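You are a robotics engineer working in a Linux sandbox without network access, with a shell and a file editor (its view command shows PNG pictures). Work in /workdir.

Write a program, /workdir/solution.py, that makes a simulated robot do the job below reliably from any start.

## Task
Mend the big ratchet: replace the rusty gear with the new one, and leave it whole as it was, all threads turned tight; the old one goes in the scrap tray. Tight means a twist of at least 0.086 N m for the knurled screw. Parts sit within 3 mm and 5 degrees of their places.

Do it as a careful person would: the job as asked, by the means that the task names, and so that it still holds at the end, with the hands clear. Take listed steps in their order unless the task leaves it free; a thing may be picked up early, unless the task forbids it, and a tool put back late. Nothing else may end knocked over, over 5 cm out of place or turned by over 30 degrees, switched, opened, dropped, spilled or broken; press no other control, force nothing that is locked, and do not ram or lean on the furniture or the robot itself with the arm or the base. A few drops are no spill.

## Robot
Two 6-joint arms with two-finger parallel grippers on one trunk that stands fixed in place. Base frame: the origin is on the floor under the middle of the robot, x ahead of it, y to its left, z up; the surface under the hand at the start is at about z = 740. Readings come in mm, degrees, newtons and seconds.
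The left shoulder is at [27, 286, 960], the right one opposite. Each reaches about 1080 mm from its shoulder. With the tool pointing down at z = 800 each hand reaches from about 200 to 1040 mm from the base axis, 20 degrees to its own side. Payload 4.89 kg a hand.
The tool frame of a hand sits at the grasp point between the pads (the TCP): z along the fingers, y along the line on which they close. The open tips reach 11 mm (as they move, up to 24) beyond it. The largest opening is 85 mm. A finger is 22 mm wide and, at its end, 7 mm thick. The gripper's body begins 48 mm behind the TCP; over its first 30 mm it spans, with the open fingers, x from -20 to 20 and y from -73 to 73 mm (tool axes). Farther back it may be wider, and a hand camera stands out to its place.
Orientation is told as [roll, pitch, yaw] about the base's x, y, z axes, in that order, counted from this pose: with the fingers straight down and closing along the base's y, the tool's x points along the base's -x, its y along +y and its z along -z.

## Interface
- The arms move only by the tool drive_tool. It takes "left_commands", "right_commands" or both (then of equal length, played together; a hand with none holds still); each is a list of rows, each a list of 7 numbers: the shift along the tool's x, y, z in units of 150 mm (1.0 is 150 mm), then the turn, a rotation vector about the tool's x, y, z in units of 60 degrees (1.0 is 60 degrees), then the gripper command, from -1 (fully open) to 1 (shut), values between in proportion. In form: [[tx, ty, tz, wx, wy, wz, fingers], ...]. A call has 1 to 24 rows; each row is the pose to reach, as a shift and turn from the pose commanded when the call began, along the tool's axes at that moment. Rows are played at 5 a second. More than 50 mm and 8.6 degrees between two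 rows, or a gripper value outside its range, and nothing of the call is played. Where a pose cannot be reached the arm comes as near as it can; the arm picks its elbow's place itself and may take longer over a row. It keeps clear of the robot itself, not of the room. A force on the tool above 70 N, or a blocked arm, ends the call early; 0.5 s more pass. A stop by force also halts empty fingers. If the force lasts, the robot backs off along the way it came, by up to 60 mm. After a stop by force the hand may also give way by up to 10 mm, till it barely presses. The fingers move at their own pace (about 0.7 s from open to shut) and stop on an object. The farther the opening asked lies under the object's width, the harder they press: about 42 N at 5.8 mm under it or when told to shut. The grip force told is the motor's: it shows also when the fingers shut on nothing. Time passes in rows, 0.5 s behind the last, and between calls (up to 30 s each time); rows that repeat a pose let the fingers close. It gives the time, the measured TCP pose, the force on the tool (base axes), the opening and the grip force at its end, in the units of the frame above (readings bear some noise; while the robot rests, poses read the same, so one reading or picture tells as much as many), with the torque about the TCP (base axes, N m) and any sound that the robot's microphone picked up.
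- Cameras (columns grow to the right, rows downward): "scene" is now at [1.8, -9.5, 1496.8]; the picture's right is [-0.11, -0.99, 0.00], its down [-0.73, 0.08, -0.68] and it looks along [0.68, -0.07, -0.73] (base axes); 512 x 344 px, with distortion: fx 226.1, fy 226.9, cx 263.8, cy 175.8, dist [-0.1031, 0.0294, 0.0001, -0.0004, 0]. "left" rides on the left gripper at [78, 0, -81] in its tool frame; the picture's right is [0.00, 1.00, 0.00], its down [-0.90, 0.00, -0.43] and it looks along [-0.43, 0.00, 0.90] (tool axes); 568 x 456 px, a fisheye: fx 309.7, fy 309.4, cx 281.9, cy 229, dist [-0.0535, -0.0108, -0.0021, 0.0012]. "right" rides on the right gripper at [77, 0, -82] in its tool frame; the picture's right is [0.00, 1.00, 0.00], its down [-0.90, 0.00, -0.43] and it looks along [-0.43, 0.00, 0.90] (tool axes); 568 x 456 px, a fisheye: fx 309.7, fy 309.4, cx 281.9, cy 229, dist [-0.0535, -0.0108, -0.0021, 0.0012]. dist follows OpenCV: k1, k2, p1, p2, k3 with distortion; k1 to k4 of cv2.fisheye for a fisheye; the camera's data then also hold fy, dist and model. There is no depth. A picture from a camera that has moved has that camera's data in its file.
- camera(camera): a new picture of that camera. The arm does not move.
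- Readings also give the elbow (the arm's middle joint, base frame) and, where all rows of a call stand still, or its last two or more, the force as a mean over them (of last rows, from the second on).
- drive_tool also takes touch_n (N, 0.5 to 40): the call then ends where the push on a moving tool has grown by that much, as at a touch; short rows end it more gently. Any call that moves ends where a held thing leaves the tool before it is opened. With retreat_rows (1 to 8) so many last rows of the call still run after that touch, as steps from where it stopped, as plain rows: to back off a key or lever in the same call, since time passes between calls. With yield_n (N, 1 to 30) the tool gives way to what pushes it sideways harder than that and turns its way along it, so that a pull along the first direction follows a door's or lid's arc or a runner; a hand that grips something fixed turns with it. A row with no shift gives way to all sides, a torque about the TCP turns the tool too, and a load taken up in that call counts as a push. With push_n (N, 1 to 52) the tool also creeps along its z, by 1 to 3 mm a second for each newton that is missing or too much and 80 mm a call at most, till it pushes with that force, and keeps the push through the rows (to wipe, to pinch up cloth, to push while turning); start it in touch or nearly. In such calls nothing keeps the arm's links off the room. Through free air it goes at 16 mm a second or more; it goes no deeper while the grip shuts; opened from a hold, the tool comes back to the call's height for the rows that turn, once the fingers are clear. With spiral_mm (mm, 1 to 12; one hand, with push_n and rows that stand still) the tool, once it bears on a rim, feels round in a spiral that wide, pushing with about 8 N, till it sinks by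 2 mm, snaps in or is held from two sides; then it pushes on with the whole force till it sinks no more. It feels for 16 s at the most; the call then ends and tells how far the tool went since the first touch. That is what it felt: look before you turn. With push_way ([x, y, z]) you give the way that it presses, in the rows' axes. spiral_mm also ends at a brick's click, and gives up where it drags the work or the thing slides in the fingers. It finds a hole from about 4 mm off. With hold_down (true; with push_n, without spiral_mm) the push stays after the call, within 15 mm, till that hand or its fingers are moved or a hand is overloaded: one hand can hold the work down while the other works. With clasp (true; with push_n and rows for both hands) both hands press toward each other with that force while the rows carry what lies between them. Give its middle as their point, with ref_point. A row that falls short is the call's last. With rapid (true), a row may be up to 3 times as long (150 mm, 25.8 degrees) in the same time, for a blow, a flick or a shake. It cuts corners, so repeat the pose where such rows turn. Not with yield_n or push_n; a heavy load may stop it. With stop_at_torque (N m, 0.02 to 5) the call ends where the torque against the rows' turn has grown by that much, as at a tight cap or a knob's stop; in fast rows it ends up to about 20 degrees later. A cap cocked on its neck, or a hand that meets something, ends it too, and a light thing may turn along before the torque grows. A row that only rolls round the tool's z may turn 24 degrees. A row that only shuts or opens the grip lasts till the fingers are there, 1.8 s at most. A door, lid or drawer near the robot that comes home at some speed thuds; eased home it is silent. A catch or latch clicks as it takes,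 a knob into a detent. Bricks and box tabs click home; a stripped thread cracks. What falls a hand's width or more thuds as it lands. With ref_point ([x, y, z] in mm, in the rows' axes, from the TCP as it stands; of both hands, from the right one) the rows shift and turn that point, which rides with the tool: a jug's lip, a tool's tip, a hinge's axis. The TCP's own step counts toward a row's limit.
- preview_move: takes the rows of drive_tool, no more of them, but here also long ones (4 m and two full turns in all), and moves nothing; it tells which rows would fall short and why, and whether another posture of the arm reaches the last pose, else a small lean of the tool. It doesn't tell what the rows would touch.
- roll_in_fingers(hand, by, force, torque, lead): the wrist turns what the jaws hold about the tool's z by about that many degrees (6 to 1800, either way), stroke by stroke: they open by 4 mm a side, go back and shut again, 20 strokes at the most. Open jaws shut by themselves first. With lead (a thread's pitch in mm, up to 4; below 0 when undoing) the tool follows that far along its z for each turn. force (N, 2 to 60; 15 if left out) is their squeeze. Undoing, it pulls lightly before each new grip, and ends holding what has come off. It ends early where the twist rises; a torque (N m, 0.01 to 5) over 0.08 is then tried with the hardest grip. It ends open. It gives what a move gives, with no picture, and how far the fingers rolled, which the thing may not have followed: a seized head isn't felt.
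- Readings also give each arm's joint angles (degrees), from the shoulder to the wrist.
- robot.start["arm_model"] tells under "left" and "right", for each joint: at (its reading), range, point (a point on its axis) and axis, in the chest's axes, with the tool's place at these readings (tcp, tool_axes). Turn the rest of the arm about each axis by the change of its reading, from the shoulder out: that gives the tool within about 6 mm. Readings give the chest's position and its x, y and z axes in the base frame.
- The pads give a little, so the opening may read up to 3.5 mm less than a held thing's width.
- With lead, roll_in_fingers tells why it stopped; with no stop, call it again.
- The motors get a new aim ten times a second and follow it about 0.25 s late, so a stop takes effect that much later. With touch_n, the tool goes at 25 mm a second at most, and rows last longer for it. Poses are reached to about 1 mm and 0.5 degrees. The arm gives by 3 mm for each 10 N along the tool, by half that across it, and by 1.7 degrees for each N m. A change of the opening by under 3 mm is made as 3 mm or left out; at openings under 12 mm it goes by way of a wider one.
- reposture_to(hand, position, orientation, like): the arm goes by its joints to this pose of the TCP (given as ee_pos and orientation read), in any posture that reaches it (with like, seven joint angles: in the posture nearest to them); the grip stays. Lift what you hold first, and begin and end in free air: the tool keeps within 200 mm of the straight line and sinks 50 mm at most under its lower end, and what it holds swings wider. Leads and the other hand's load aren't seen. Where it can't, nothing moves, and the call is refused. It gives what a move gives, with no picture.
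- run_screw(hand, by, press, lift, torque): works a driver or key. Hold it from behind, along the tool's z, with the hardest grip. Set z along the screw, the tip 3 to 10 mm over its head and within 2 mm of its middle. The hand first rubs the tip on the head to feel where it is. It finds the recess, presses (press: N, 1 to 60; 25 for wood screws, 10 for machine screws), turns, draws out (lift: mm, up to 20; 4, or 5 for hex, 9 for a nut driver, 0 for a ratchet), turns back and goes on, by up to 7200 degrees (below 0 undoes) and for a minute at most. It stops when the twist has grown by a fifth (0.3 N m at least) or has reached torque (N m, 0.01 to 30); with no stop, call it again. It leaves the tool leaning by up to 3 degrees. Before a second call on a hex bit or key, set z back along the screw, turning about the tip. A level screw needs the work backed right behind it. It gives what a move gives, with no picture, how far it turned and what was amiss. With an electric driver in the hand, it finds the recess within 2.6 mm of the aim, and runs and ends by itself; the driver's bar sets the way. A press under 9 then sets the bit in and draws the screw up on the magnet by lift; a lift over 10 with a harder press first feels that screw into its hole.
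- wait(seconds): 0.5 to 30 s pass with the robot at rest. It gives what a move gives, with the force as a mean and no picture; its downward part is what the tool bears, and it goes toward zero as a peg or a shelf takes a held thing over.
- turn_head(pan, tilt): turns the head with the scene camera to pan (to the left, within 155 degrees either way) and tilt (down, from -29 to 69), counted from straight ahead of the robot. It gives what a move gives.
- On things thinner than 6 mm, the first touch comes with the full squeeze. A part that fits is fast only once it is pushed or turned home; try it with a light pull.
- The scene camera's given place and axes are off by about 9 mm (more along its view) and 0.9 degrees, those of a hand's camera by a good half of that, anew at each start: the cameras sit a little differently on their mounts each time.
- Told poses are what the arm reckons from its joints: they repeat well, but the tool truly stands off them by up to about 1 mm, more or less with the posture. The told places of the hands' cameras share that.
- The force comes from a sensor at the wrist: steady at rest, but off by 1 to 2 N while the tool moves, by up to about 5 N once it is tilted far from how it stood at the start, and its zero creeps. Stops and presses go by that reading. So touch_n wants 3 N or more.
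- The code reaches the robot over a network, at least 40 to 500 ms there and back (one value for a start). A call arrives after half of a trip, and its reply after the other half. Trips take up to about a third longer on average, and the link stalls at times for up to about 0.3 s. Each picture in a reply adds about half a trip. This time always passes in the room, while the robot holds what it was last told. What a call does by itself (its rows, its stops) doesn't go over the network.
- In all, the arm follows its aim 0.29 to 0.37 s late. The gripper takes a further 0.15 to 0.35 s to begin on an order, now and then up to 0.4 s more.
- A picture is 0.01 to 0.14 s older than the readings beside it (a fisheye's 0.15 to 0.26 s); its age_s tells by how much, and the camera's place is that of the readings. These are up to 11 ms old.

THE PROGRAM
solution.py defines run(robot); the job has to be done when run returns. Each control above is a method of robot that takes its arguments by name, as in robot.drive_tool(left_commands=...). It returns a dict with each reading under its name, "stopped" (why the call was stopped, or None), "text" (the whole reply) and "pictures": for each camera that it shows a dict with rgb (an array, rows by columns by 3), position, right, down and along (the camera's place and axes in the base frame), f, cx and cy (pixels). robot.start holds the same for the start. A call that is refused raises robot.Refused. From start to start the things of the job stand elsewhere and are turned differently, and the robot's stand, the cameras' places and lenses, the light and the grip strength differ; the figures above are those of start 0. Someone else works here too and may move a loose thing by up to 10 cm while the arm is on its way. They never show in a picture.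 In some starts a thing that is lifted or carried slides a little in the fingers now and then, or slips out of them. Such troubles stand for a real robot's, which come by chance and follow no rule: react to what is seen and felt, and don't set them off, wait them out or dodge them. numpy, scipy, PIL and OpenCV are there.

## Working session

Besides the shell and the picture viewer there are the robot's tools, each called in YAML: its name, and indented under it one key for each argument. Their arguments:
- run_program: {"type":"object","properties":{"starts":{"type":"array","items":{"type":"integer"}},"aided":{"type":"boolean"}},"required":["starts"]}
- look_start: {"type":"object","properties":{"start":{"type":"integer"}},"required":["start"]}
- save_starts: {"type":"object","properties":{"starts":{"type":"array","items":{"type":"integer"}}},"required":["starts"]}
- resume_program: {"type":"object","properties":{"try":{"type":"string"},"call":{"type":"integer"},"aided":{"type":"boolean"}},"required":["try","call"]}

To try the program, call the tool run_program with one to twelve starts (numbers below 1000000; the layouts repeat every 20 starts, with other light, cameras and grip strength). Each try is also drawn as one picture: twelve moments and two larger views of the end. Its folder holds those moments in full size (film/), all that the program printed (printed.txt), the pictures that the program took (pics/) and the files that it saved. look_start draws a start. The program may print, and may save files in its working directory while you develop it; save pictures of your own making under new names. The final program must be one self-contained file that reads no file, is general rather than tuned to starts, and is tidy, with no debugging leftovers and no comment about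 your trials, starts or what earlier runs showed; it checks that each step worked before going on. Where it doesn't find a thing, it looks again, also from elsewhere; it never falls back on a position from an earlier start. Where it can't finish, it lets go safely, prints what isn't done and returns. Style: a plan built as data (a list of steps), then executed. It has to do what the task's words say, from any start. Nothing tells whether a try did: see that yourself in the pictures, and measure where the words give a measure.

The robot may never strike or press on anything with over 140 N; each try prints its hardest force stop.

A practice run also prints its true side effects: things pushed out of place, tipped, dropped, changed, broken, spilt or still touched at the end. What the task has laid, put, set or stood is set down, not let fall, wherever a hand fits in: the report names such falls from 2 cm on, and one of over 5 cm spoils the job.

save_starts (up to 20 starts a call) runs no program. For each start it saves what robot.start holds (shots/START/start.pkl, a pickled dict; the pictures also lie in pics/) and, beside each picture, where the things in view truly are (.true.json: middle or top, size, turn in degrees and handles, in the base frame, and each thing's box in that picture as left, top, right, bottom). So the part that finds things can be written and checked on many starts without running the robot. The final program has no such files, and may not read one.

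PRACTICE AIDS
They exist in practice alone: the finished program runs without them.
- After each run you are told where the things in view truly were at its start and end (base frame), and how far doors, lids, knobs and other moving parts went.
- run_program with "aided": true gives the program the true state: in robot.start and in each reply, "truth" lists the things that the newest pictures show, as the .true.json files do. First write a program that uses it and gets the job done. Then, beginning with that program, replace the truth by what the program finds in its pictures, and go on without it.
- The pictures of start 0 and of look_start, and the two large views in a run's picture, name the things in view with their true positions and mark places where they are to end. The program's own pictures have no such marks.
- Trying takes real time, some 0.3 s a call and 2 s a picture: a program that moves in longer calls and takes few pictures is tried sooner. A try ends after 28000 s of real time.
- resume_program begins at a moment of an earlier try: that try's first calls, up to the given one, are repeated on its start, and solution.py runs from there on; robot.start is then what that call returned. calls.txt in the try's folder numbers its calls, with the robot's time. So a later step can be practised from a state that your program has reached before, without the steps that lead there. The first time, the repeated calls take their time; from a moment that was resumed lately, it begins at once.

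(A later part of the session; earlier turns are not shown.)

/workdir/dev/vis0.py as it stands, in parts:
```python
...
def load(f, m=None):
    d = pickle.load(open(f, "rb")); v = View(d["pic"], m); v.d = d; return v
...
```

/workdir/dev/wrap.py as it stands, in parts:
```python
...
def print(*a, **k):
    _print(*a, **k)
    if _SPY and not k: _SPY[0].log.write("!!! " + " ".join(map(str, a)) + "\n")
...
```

View /workdir/runs/018_start23/film.png

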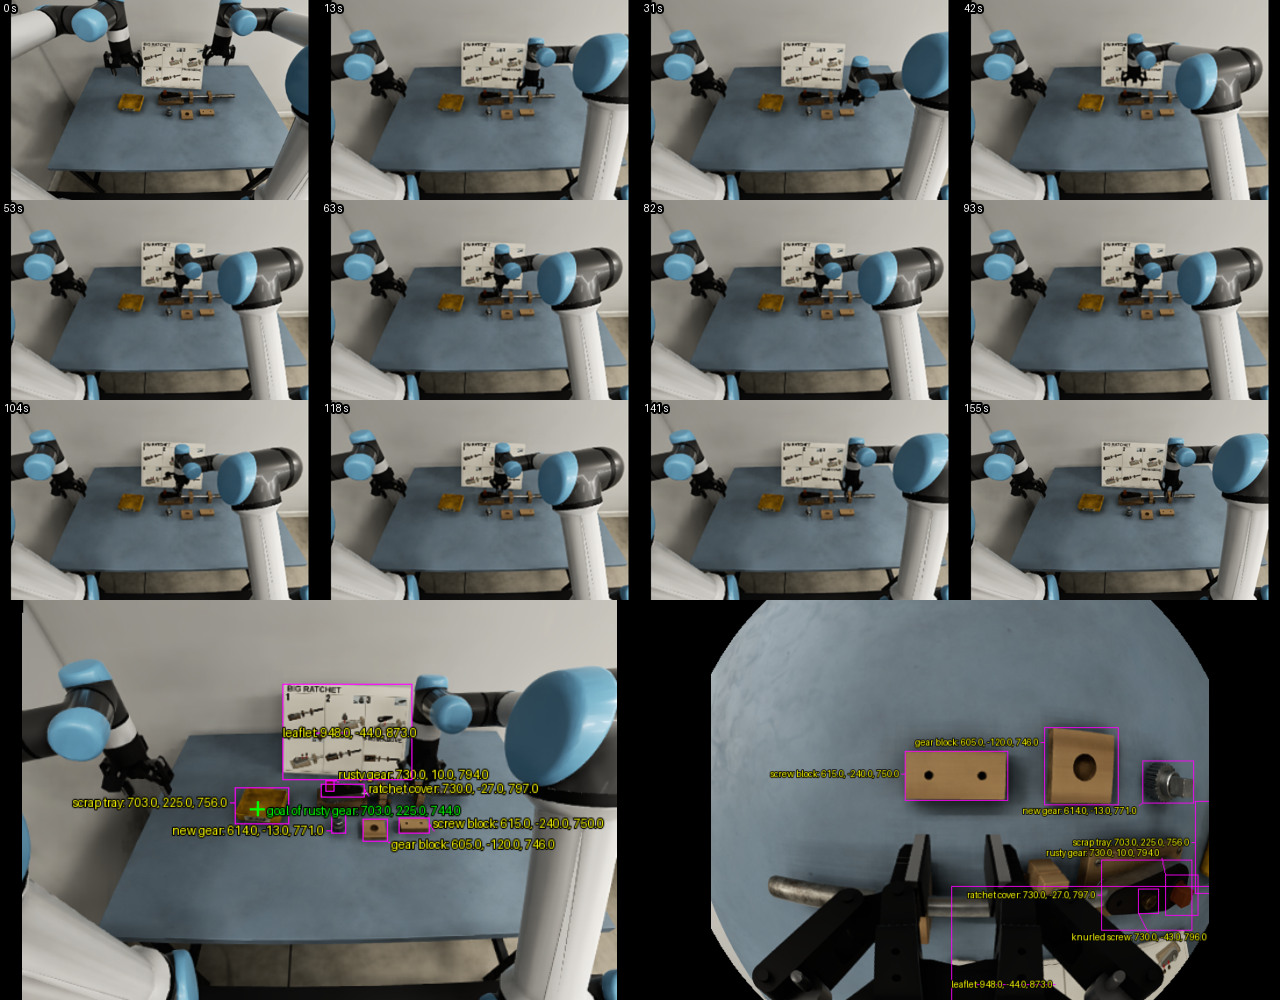

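```bash
cd /workdir && cat dev/ev.py | head -60; python3 - <<'E'
import json,glob,numpy as np
for s in range(20):
    th={}
    for f in glob.glob(f'shots/{s}/**/*.true.json',recursive=True):
        t=json.load(open(f)); t=t['things'] if isinstance(t,dict) else t
        for x in t: th[x['name']]=x
    g=th['rusty gear']['centre']; n=th['new gear']['centre']; tr=th['scrap tray']['centre']; lf=th['leaflet']['centre']
    d=lambda p,y:np.hypot(p[0]-27,p[1]-y)
    print(s,'G',g[:2],'R%.0f L%.0f'%(d(g,-286),d(g,286)),'new',np.subtract(n,[*g[:2],0]),'R%.0f L%.0f'%(d(n,-286),d(n,286)),'tray',np.subtract(tr[:2],g[:2]),'R%.0f L%.0f'%(d(tr,-286),d(tr,286)),'leaf',np.subtract(lf[:2],g[:2]))
E
```

```text
import pickle,glob,sys,time
import numpy as np
np.set_printoptions(precision=2,suppress=True,linewidth=220)
import os
for f in sorted(glob.glob('/workdir/src/p[123]_*.py')): exec(open(f).read())
def L(f,m=None):
    d=pickle.load(open(f,'rb')); o=d['ori']
    v=View(d['pic'],np.zeros(6) if m is None else m,np.array(d['pos']),attitude(o[2],o[1],o[0]),d['opening']); v.d=d; return v
def save(name, im, gamma=0.7):
    cv2.imwrite("/workdir/pics/" + name, (255 * (np.clip(im,0,255)[:, :, ::-1] / 255.) ** gamma).astype(np.uint8))
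def tile(ims,cols):
    ims=list(ims)
    while len(ims)%cols: ims.append(np.zeros_like(ims[0]))
    return np.vstack([np.hstack(ims[i:i+cols]) for i in range(0,len(ims),cols)])
M=pickle.load(open('/workdir/dev/mounts.pkl','rb'))Traceback (most recent call last):
  File "<stdin>", line 7, in <module>
KeyError: 'leaflet'
```

```bash
cd /workdir/dev && cat show.py; ls ../runs/018_start25/*.pkl | tr '\n' ' '; grep camera ../runs/018_start25/log.txt | cut -c1-130
```

```text
from ev import *
# show.py run n n n ...
d=glob.glob('../runs/%s*'%sys.argv[1])[0]; ims=[]
for n in sys.argv[2:]:
    f=d+'/v%03d.pkl'%int(n); v=L(f,pickle.load(open(f,'rb'))['mount']); im=v.rgb.copy(); im[~v.clear,0]=np.maximum(im[~v.clear,0],60); ims.append(im[::-1,::-1])
save('m.png',tile(ims,min(3,len(ims))))
../runs/018_start25/v004.pkl ../runs/018_start25/v007.pkl ../runs/018_start25/v010.pkl ../runs/018_start25/v013.pkl ../runs/018_start25/v016.pkl ../runs/018_start25/v019.pkl ../runs/018_start25/v022.pkl ../runs/018_start25/v025.pkl ../runs/018_start25/v028.pkl ../runs/018_start25/v032.pkl ../runs/018_start25/v035.pkl ../runs/018_start25/v037.pkl ../runs/018_start25/v041.pkl ../runs/018_start25/v087.pkl ../runs/018_start25/v096.pkl ../runs/018_start25/v099.pkl ../runs/018_start25/v144.pkl ../runs/018_start25/v153.pkl ../runs/018_start25/v156.pkl ../runs/018_start25/v160.pkl ../runs/018_start25/v163.pkl ../runs/018_start25/v182.pkl ../runs/018_start25/v186.pkl ../runs/018_start25/v192.pkl ../runs/018_start25/v196.pkl ../runs/018_start25/v199.pkl ../runs/018_start25/v202.pkl ../runs/018_start25/v205.pkl ../runs/018_start25/v208.pkl ../runs/018_start25/v211.pkl ../runs/018_start25/v217.pkl ../runs/018_start25/v221.pkl ../runs/018_start25/v224.pkl ../runs/018_start25/v227.pkl ../runs/018_start25/v238.pkl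 ../runs/018_start25/v247.pkl ../runs/018_start25/v250.pkl ../runs/018_start25/v253.pkl ../runs/018_start25/v256.pkl ../runs/018_start25/v260.pkl ../runs/018_start25/v263.pkl ../runs/018_start25/v266.pkl ../runs/018_start25/v269.pkl ../runs/018_start25/v288.pkl ../runs/018_start25/v291.pkl ../runs/018_start25/v295.pkl ../runs/018_start25/v299.pkl ../runs/018_start25/v318.pkl ../runs/018_start25/v321.pkl ../runs/018_start25/v325.pkl ../runs/018_start25/v340.pkl ../runs/018_start25/v344.pkl ../runs/018_start25/v347.pkl ../runs/018_start25/v350.pkl ../runs/018_start25/v353.pkl ../runs/018_start25/v356.pkl ../runs/018_start25/v359.pkl ../runs/018_start25/v362.pkl 4 5.6 find_the_ratchet r camera p[589.3, -61.1, 999.5] o[-0.2, 8.1, -0.1] F[-0.5, -0.8, -0.8] T-0.03 op85.1/0.0 
7 8.4 find_the_ratchet>peer r camera p[664.1, 13.0, 910.2] o[-0.1, 14.8, 0.0] F[-0.7, -0.1, -0.3] T-0.02 op85.1/0.1 
8 11.2 calibrate_right_camera>look_at_block r 4 p[591.3, -59.0, 1000.4] o[-0.2, 8.2, -0.1] F[-0.2, -0.2, -0.6] T0.0 op85.1/0.0 
10 12.2 calibrate_right_camera>look_at_block r camera p[591.4, -59.0, 1000.6] o[-0.1, 8.2, -0.1] F[-0.4, 0.2, -0.4] T0.01 op85.1/0
11 14.2 calibrate_right_camera>look_at_block>peer r 5 p[550.0, -233.1, 873.9] o[0.4, 14.8, 0.0] F[0.1, 0.9, -0.3] T0.03 op85.1/0.0
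13 15.3 calibrate_right_camera>look_at_block>peer r camera p[550.0, -233.1, 873.7] o[0.2, 14.8, 0.0] F[-0.1, 1.4, -0.7] T0.04 op85
14 16.6 calibrate_right_camera r 2 p[563.3, -239.1, 844.8] o[0.2, 25.1, 0.0] F[0.1, 0.7, -0.7] T0.03 op85.1/0.0 
16 17.7 calibrate_right_camera r camera p[563.1, -239.1, 845.6] o[0.2, 25.1, 0.0] F[-0.2, 0.4, -0.8] T0.01 op85.1/0.1 
17 19.4 calibrate_right_camera r 4 p[513.2, -238.7, 899.1] o[0.2, 0.0, -0.1] F[-0.6, -0.2, -0.2] T-0.01 op85.1/0.1 
19 20.4 calibrate_right_camera r camera p[513.4, -238.6, 899.2] o[0.1, 0.2, -0.1] F[0.1, -0.2, -0.5] T-0.01 op85.1/0.1 
20 23.8 calibrate_right_camera r 12 p[513.9, -238.6, 850.4] o[0.3, 0.0, -90.1] F[-0.5, -0.2, -0.5] T0.01 op85.1/0.0 
22 24.8 calibrate_right_camera r camera p[513.8, -238.6, 850.4] o[0.4, 0.0, -89.9] F[0.0, -0.7, -0.3] T0.01 op85.1/0.1 
23 27.6 calibrate_right_camera r 8 p[513.0, -238.6, 850.8] o[0.1, 0.0, 90.1] F[0.1, 0.5, -0.2] T0.02 op85.1/0.1 
25 28.6 calibrate_right_camera r camera p[513.0, -238.6, 850.8] o[0.1, -0.1, 90.1] F[0.2, 0.2, -0.3] T0.01 op85.1/0.1 
26 32.0 calibrate_right_camera r 12 p[513.1, -238.5, 819.9] o[0.0, -0.2, 0.0] F[0.6, 0.2, 0.0] T0.01 op85.1/0.1 
28 33.0 calibrate_right_camera r camera p[513.0, -238.5, 819.9] o[0.0, -0.2, 0.1] F[0.3, 0.6, 0.3] T0.02 op85.1/0.1 
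32 37.2 measure_ratchet>inspect_cover>peer r camera p[664.2, -41.0, 875.3] o[0.2, 15.3, 0.2] F[0.1, 0.2, -1.4] T0.0 op85.1/0.1 
35 39.7 measure_ratchet>inspect_cover r camera p[630.5, -43.2, 859.9] o[0.3, -0.2, 0.2] F[0.7, 0.6, -0.5] T0.01 op85.1/0.0 
37 42.0 measure_ratchet r camera p[630.4, -43.2, 859.9] o[0.3, -0.1, 0.2] F[0.6, 0.8, -0.9] T0.01 op85.1/0.1 
41 45.3 take_out_screw>head_on_ratchet>peer r camera p[665.6, -80.0, 875.5] o[-0.3, 14.6, 0.2] F[-0.5, 0.1, -0.3] T0.0 op85.1/0.0 
87 128.8 take_out_screw>park_screw>look_at_block>peer r camera p[550.2, -240.7, 874.7] o[-0.1, 15.1, 0.3] F[-0.1, 0.5, -1.2] T0.01
96 140.5 take_out_screw>head_in_block>look_at_block>peer r camera p[551.5, -240.1, 875.1] o[0.0, 14.9, -0.3] F[-0.7, 0.0, -0.6] T-
99 143.7 take_out_screw>head_on_ratchet>peer r camera p[665.9, -43.9, 874.2] o[-0.1, 15.0, 0.2] F[0.0, 0.2, 0.0] T0.0 op28.0/0.0 
144 225.9 take_out_screw>park_screw>look_at_block>peer r camera p[550.2, -240.1, 874.9] o[-0.2, 14.9, -0.2] F[-0.1, 0.8, -0.8] T0.
153 237.4 take_out_screw>head_in_block>look_at_block>peer r camera p[551.9, -239.5, 875.3] o[-0.2, 15.2, -0.2] F[-0.6, 0.4, 0.4] T
156 240.7 take_off_cover>free_spot r camera p[478.9, -21.3, 999.8] o[-0.2, 7.9, 0.0] F[0.0, 0.6, -0.4] T0.0 op28.5/0.0 
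160 245.5 take_off_cover>take_cover>inspect_cover>peer r camera p[665.7, -43.3, 873.9] o[-0.2, 14.9, 0.1] F[-0.2, 0.0, -0.2] T-0.0
163 248.0 take_off_cover>take_cover>inspect_cover r camera p[631.5, -41.8, 860.3] o[-0.1, 0.0, 0.1] F[-0.3, 1.0, -0.3] T-0.01 op84
182 274.1 take_off_cover>lay_cover>inspect_cover>peer r camera p[529.4, -3.9, 874.9] o[-0.1, 15.0, 0.0] F[-0.5, 0.5, -1.4] T0.02 o
186 277.6 take_off_cover>lay_cover>inspect_cover r camera p[494.9, -4.5, 810.0] o[0.0, 0.0, 0.1] F[-0.5, 0.6, 0.1] T0.02 op85.1/0.
187 280.0 calibrate_left_camera>rise r 2 p[495.4, -3.8, 874.8] o[0.0, 0.0, 0.1] F[0.1, 0.4, -0.5] T-0.01 op85.1/0.0 
188 282.8 calibrate_left_camera r 10 p[519.0, -430.0, 1000.9] o[0.1, 0.0, 0.1] F[0.2, 0.7, 0.0] T-0.01 op85.1/0.0 
189 285.6 calibrate_left_camera l 11 p[629.6, 9.8, 872.5] o[0.7, -0.1, 0.0] F[-0.6, 0.7, 0.0] T0.0 op85.1/0.0 
190 286.5 calibrate_left_camera l 1 p[630.9, 10.3, 861.2] o[0.0, -0.2, 0.0] F[-0.7, 0.1, -0.5] T0.02 op85.1/0.0 
192 287.6 calibrate_left_camera l camera p[631.0, 10.3, 861.4] o[0.0, -0.2, 0.0] F[-0.7, -0.1, -0.6] T0.02 op85.1/0.1 
193 288.5 calibrate_left_camera>peer>rise l 1 p[631.4, 10.4, 875.0] o[0.0, -0.3, 0.0] F[0.2, -0.1, -1.3] T0.0 op85.1/0.1 
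194 289.6 calibrate_left_camera>peer l 2 p[665.4, 9.8, 875.4] o[0.0, 15.6, 0.0] F[-0.4, -0.7, 0.0] T-0.04 op85.1/0.0 
196 290.7 calibrate_left_camera>peer l camera p[665.7, 9.7, 874.9] o[0.0, 15.6, 0.0] F[-0.4, -0.7, 0.0] T-0.05 op85.1/0.0 
      fit calibrate_left_camera n76: 631.11 5.85 yaw -88.29 z 825.4 score 0.49
199 293.5 scrap_old_gear>lies_in_tray>look_at_tray l camera p[588.7, 59.7, 999.7] o[0.1, 8.0, 0.0] F[-0.1, 0.1, 0.0] T-0.01 op85.1
202 296.4 scrap_old_gear>lies_in_tray>look_at_tray>peer l camera p[721.7, 224.8, 939.7] o[-0.1, 14.9, 0.0] F[-0.1, -0.3, -0.4] T-0
205 299.5 scrap_old_gear>inspect_gear>peer l camera p[665.4, 9.7, 885.0] o[-0.1, 15.0, 0.0] F[-0.1, -0.6, 0.3] T-0.04 op85.1/0.0 
208 302.3 scrap_old_gear>inspect_gear l camera p[630.3, 6.2, 859.7] o[-0.1, 0.2, -30.1] F[0.0, 0.0, -0.6] T0.01 op85.1/0.1 
211 304.8 scrap_old_gear>inspect_gear l camera p[629.0, 6.4, 859.4] o[-0.1, 0.2, 29.9] F[0.0, 0.1, 0.3] T0.01 op85.1/0.1 
217 311.8 scrap_old_gear>lies_in_tray>look_at_tray>peer l camera p[728.2, 233.3, 940.6] o[-0.1, 15.1, 0.1] F[0.2, -0.1, -0.1] T-0.
221 318.2 scrap_old_gear>inspect_gear>peer l camera p[665.1, 10.3, 885.2] o[-0.1, 15.1, 0.1] F[-0.4, -0.5, -0.5] T-0.04 op85.1/0.0
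224 321.9 scrap_old_gear>inspect_gear l camera p[628.8, 5.8, 859.8] o[-0.1, -0.2, -29.9] F[-0.8, -0.5, -0.3] T0.01 op85.1/0.1 
227 324.4 scrap_old_gear>inspect_gear l camera p[629.6, 7.1, 859.9] o[0.0, -0.2, 29.8] F[-0.2, 0.1, -0.8] T0.0 op85.1/0.0 
238 339.8 scrap_old_gear>look_at_tray>peer l camera p[726.4, 234.2, 941.4] o[0.1, 14.7, 0.2] F[-0.1, -1.3, -3.9] T-0.06 op18.9/30.
247 350.4 scrap_old_gear>lies_in_tray>look_at_tray>peer l camera p[730.0, 232.8, 940.6] o[0.1, 14.9, 0.2] F[0.6, -0.6, 0.0] T-0.04
250 353.4 scrap_old_gear>lies_in_tray>look_at_tray l camera p[589.8, 60.8, 1000.3] o[0.2, 8.1, 0.2] F[-0.1, -0.6, -0.4] T-0.01 op4
253 355.9 scrap_old_gear>lies_in_tray>look_at_tray l camera p[689.4, 9.8, 1000.5] o[0.2, 8.1, 0.2] F[0.0, 0.1, -0.1] T0.01 op40.3/
256 358.8 scrap_old_gear>lies_in_tray>look_at_tray>peer l camera p[729.8, 220.9, 940.1] o[0.2, 14.6, 0.2] F[0.4, -0.5, 0.0] T-0.04
260 364.9 fit_new_gear r camera p[590.5, -59.5, 998.7] o[-0.1, 8.0, 0.0] F[-0.4, 0.2, 0.3] T0.0 op85.1/0.0 
263 367.8 fit_new_gear>inspect_gear>peer r camera p[730.9, -81.6, 885.1] o[0.1, 14.9, 0.1] F[-0.2, -0.1, -0.6] T-0.01 op85.1/0.0 
266 370.7 fit_new_gear>inspect_gear r camera p[711.4, -85.3, 860.4] o[0.0, -0.1, -30.0] F[0.0, -0.1, 0.3] T-0.02 op85.1/0.0 
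269 373.1 fit_new_gear>inspect_gear r camera p[710.3, -86.5, 860.3] o[0.1, -0.1, 30.2] F[0.3, 0.2, -0.3] T0.0 op85.1/0.1 
288 401.5 fit_new_gear>inspect_gear r camera p[629.9, 9.6, 859.4] o[-0.3, -0.1, -30.3] F[-0.5, 0.4, 0.0] T0.0 op85.1/0.1 
291 404.0 fit_new_gear>inspect_gear r camera p[630.6, 9.9, 860.3] o[0.3, -0.1, 29.9] F[-0.2, 0.1, 0.1] T0.01 op85.1/0.1 
295 408.7 put_on_cover>take_cover>inspect_cover>peer r camera p[529.9, -3.9, 876.0] o[0.1, 15.3, 0.0] F[0.3, 0.5, -0.6] T0.0 op85.
299 412.2 put_on_cover>take_cover>inspect_cover r camera p[496.8, -3.6, 809.8] o[0.2, 0.0, 0.0] F[0.1, 0.1, 0.6] T0.01 op85.1/0.1 
318 439.8 put_on_cover>lay_cover>inspect_cover>peer r camera p[665.3, -44.0, 875.6] o[-0.2, 14.7, 0.1] F[0.2, 0.8, -0.8] T0.01 op8
321 442.3 put_on_cover>lay_cover>inspect_cover r camera p[630.2, -41.4, 860.4] o[-0.2, 0.5, 0.1] F[-0.3, 0.8, 0.0] T0.01 op85.1/0.
325 447.2 start_screw>head_in_block>look_at_block>peer r camera p[550.3, -239.6, 874.5] o[-0.5, 14.8, 0.0] F[0.0, 0.9, -0.7] T0.01
340 466.0 start_screw>head_in_block>look_at_block>peer r camera p[550.4, -239.2, 876.0] o[-0.1, 15.1, 0.1] F[-0.2, 0.4, 0.1] T-0.0
344 470.4 start_screw>head_on_ratchet>peer r camera p[665.5, -43.9, 874.3] o[-0.1, 15.1, 0.0] F[-0.6, 0.3, -0.1] T0.0 op28.0/0.0 
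347 473.4 start_screw>head_in_block>look_at_block>peer r camera p[551.0, -239.3, 874.1] o[-0.1, 15.2, 0.1] F[-0.3, 0.0, -0.3] T-0.
350 476.6 start_screw>head_on_ratchet>peer r camera p[665.8, -43.4, 875.5] o[-0.1, 15.1, 0.1] F[-0.2, 0.2, -0.8] T-0.01 op28.0/0.0
353 479.6 start_screw>head_in_block>look_at_block>peer r camera p[550.8, -239.3, 874.3] o[-0.1, 15.2, 0.1] F[0.5, 0.1, -0.5] T0.0 
356 482.7 start_screw>head_on_ratchet>peer r camera p[665.5, -43.7, 875.3] o[-0.1, 15.1, 0.1] F[1.0, 0.3, -0.8] T0.01 op28.0/0.0 
359 485.9 start_screw>head_in_block>look_at_block>peer r camera p[550.9, -239.7, 874.9] o[-0.1, 15.2, 0.0] F[0.0, 0.2, -0.3] T0.0 
362 489.1 start_screw>head_on_ratchet>peer r camera p[666.0, -43.9, 874.0] o[-0.1, 15.1, 0.0] F[0.0, 0.4, 0.0] T0.0 op28.0/0.1 
```

```bash
cd /workdir/dev && python3 show.py 018_start25 4 7 156 344 340 260; cd ..; python3 - <<'E'
import json,glob,numpy as np
for s in range(20):
    th={}
    for f in glob.glob(f'shots/{s}/**/*.true.json',recursive=True):
        t=json.load(open(f)); t=t['things'] if isinstance(t,dict) else t
        for x in t: th[x['name']]=x
    c=lambda n: th[n]['centre'] if n in th else [np.nan]*3
    g=c('rusty gear'); n=c('new gear'); tr=c('scrap tray'); lf=c('leaflet')
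    d=lambda p,y:np.hypot(p[0]-27,p[1]-y)
    print(s,'G',g[:2],'R%.0f L%.0f'%(d(g,-286),d(g,286)),'new',np.subtract(n,[*g[:2],0]),'R%.0f L%.0f'%(d(n,-286),d(n,286)),'tray',np.subtract(tr[:2],g[:2]),'R%.0f L%.0f'%(d(tr,-286),d(tr,286)),'leaf',np.subtract(lf[:2],g[:2]))
E
```

```text
0 G [730.0, -90.0] R730 L797 new [-157.  -13.  771.] R576 L670 tray [-52. 161.] R742 L686 leaf [nan nan]
1 G [680.0, -40.0] R698 L730 new [  75. -137.  771.] R736 L863 tray [-26. 221.] R782 L636 leaf [240. -83.]
2 G [730.0, 10.0] R763 L755 new [-212.  -86.  771.] R534 L610 tray [nan nan] Rnan Lnan leaf [nan nan]
3 G [730.0, 10.0] R763 L755 new [-116.  -23.  771.] R647 L659 tray [-27. 215.] R847 L679 leaf [nan nan]
4 G [680.0, -40.0] R698 L730 new [-101.    9.  771.] R608 L637 tray [ 18. 168.] R788 L689 leaf [ 241. -156.]
5 G [630.0, 10.0] R672 L663 new [ 81. -96. 771.] R713 L779 tray [ 61. 225.] R844 L666 leaf [ 230. -112.]
6 G [630.0, 110.0] R721 L628 new [  79. -160.  771.] R722 L760 tray [ 12. 154.] R825 L615 leaf [249. -80.]
7 G [630.0, 60.0] R695 L644 new [-114.  -23.  771.] R586 L549 tray [-54. 187.] R765 L550 leaf [178. -47.]
8 G [730.0, 10.0] R763 L755 new [-159.  -41.  771.] R601 L630 tray [-19. 218.] R856 L686 leaf [nan nan]
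9 G [730.0, 10.0] R763 L755 new [-165.    6.  771.] R617 L602 tray [-17. 233.] R866 L687 leaf [nan nan]
10 G [630.0, -40.0] R651 L685 new [  84. -102.  771.] R702 L809 tray [ 25. 231.] R789 L635 leaf [nan nan]
11 G [730.0, 60.0] R784 L738 new [-260. -118.  771.] R498 L561 tray [  5. 184.] R884 L709 leaf [nan nan]
12 G [730.0, 10.0] R763 L755 new [-218.  -36.  771.] R550 L577 tray [ 15. 224.] R887 L720 leaf [ 166. -130.]
13 G [730.0, 10.0] R763 L755 new [-123.   -8.  771.] R648 L646 tray [  4. 206.] R867 L710 leaf [nan nan]
14 G [680.0, 110.0] R764 L676 new [  81. -105.  771.] R790 L786 tray [-29. 193.] R858 L624 leaf [nan nan]
15 G [780.0, -40.0] R792 L821 new [-115. -134.  779.] R648 L787 tray [-144.   50.] R677 L669 leaf [nan nan]
16 G [780.0, 10.0] R809 L802 new [-182.    4.  771.] R645 L632 tray [-92. 178.] R813 L668 leaf [nan nan]
17 G [780.0, -90.0] R778 L842 new [-118.   79.  771.] R692 L701 tray [nan nan] Rnan Lnan leaf [nan nan]
18 G [730.0, 10.0] R763 L755 new [ 79.  -6. 771.] R834 L831 tray [-69. 147.] R773 L647 leaf [nan nan]
19 G [730.0, 60.0] R784 L738 new [-163.  -14.  771.] R634 L591 tray [-104.  215.] R821 L599 leaf [230. -79.]
```

View /workdir/pics/m.png

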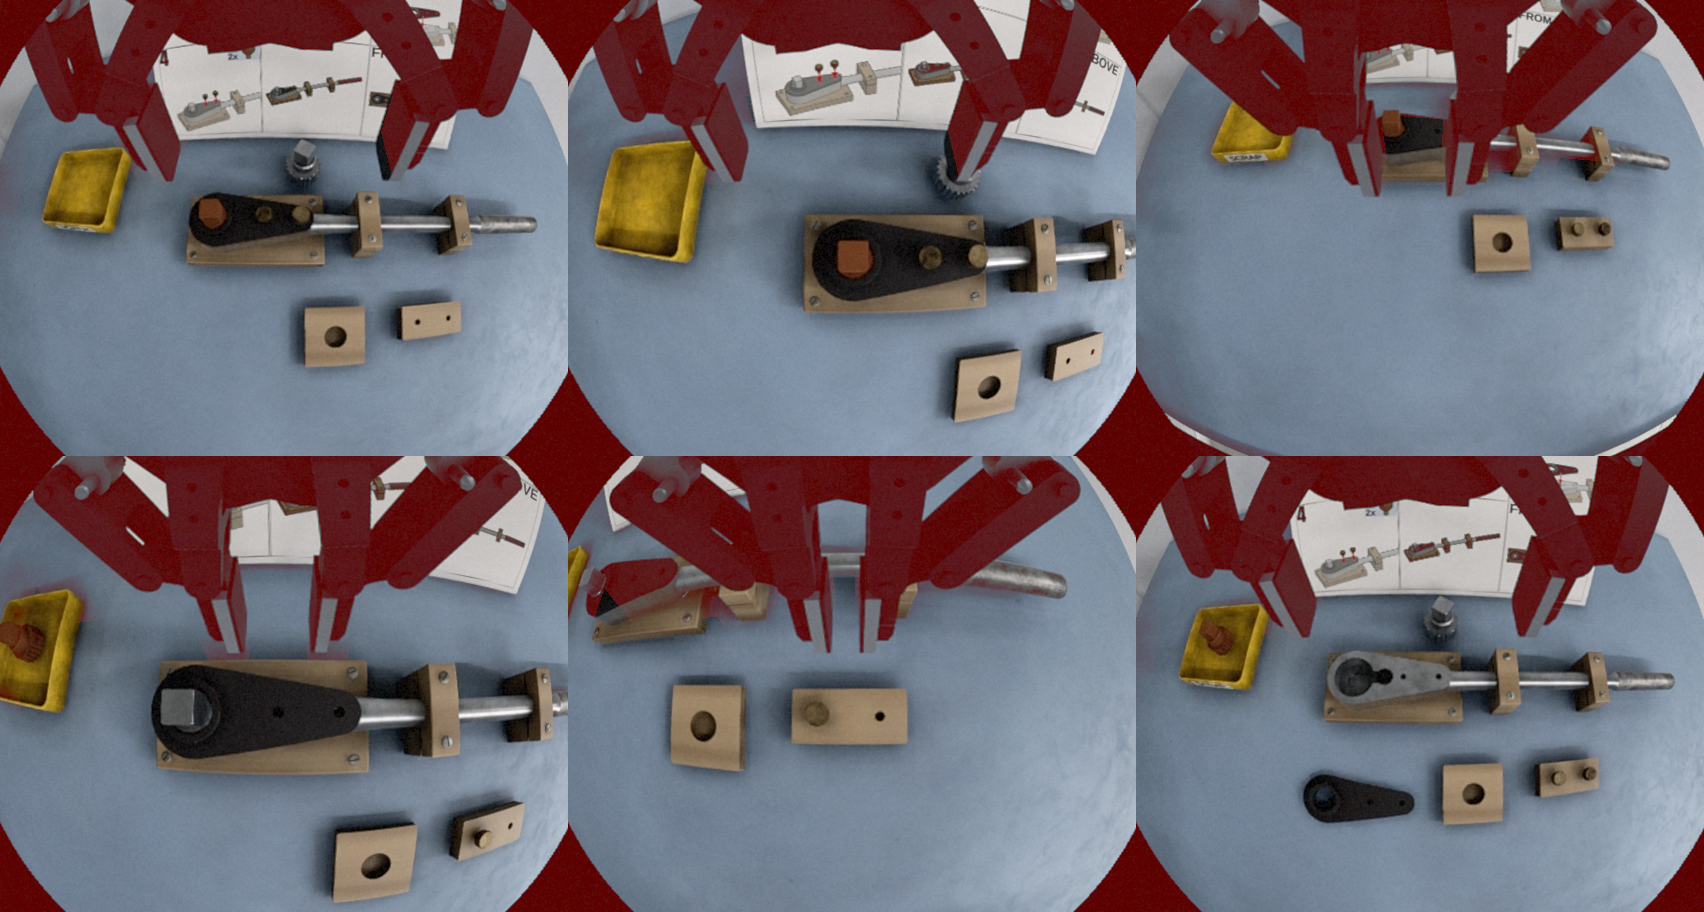

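```bash
cd /workdir && ls pics | head -80; python3 - <<'E'
import cv2,glob
for f in sorted(glob.glob('runs/00[2-4]*/pics/*.png'))[:60]: print(f, end=' ')
E
```

```text
all_scene.png
m.png
m2.png
runs/002_start1/pics/000_left.png runs/002_start1/pics/000_right.png runs/002_start1/pics/000_scene.png runs/003_start4/pics/000_left.png runs/003_start4/pics/000_right.png runs/003_start4/pics/000_scene.png runs/003_start4/pics/003_right.png runs/003_start4/pics/006_right.png runs/003_start4/pics/008_right.png runs/003_start4/pics/011_right.png runs/003_start4/pics/013_right.png runs/003_start4/pics/017_right.png runs/003_start4/pics/019_right.png runs/003_start4/pics/021_right.png runs/003_start4/pics/025_right.png runs/003_start4/pics/027_right.png runs/003_start4/pics/030_right.png runs/004_start4/pics/000_left.png runs/004_start4/pics/000_right.png runs/004_start4/pics/000_scene.png runs/004_start4/pics/036_right.png runs/004_start4/pics/039_right.png runs/004_start4/pics/042_right.png 
```

```bash
cd /workdir && python3 - <<'E'
import cv2,glob,numpy as np
fs=sorted(glob.glob('runs/003_start4/pics/*_right.png'))
ims=[cv2.resize(cv2.imread(f)[::-1,::-1],(426,342)) for f in fs]
while len(ims)%4: ims.append(ims[0]*0)
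cv2.imwrite('pics/m.png',np.vstack([np.hstack(ims[i:i+4]) for i in range(0,len(ims),4)]))
im=cv2.imread('runs/018_start23/film/11_155s.png'); print(im.shape)
E
```

```text
(400, 640, 3)
```

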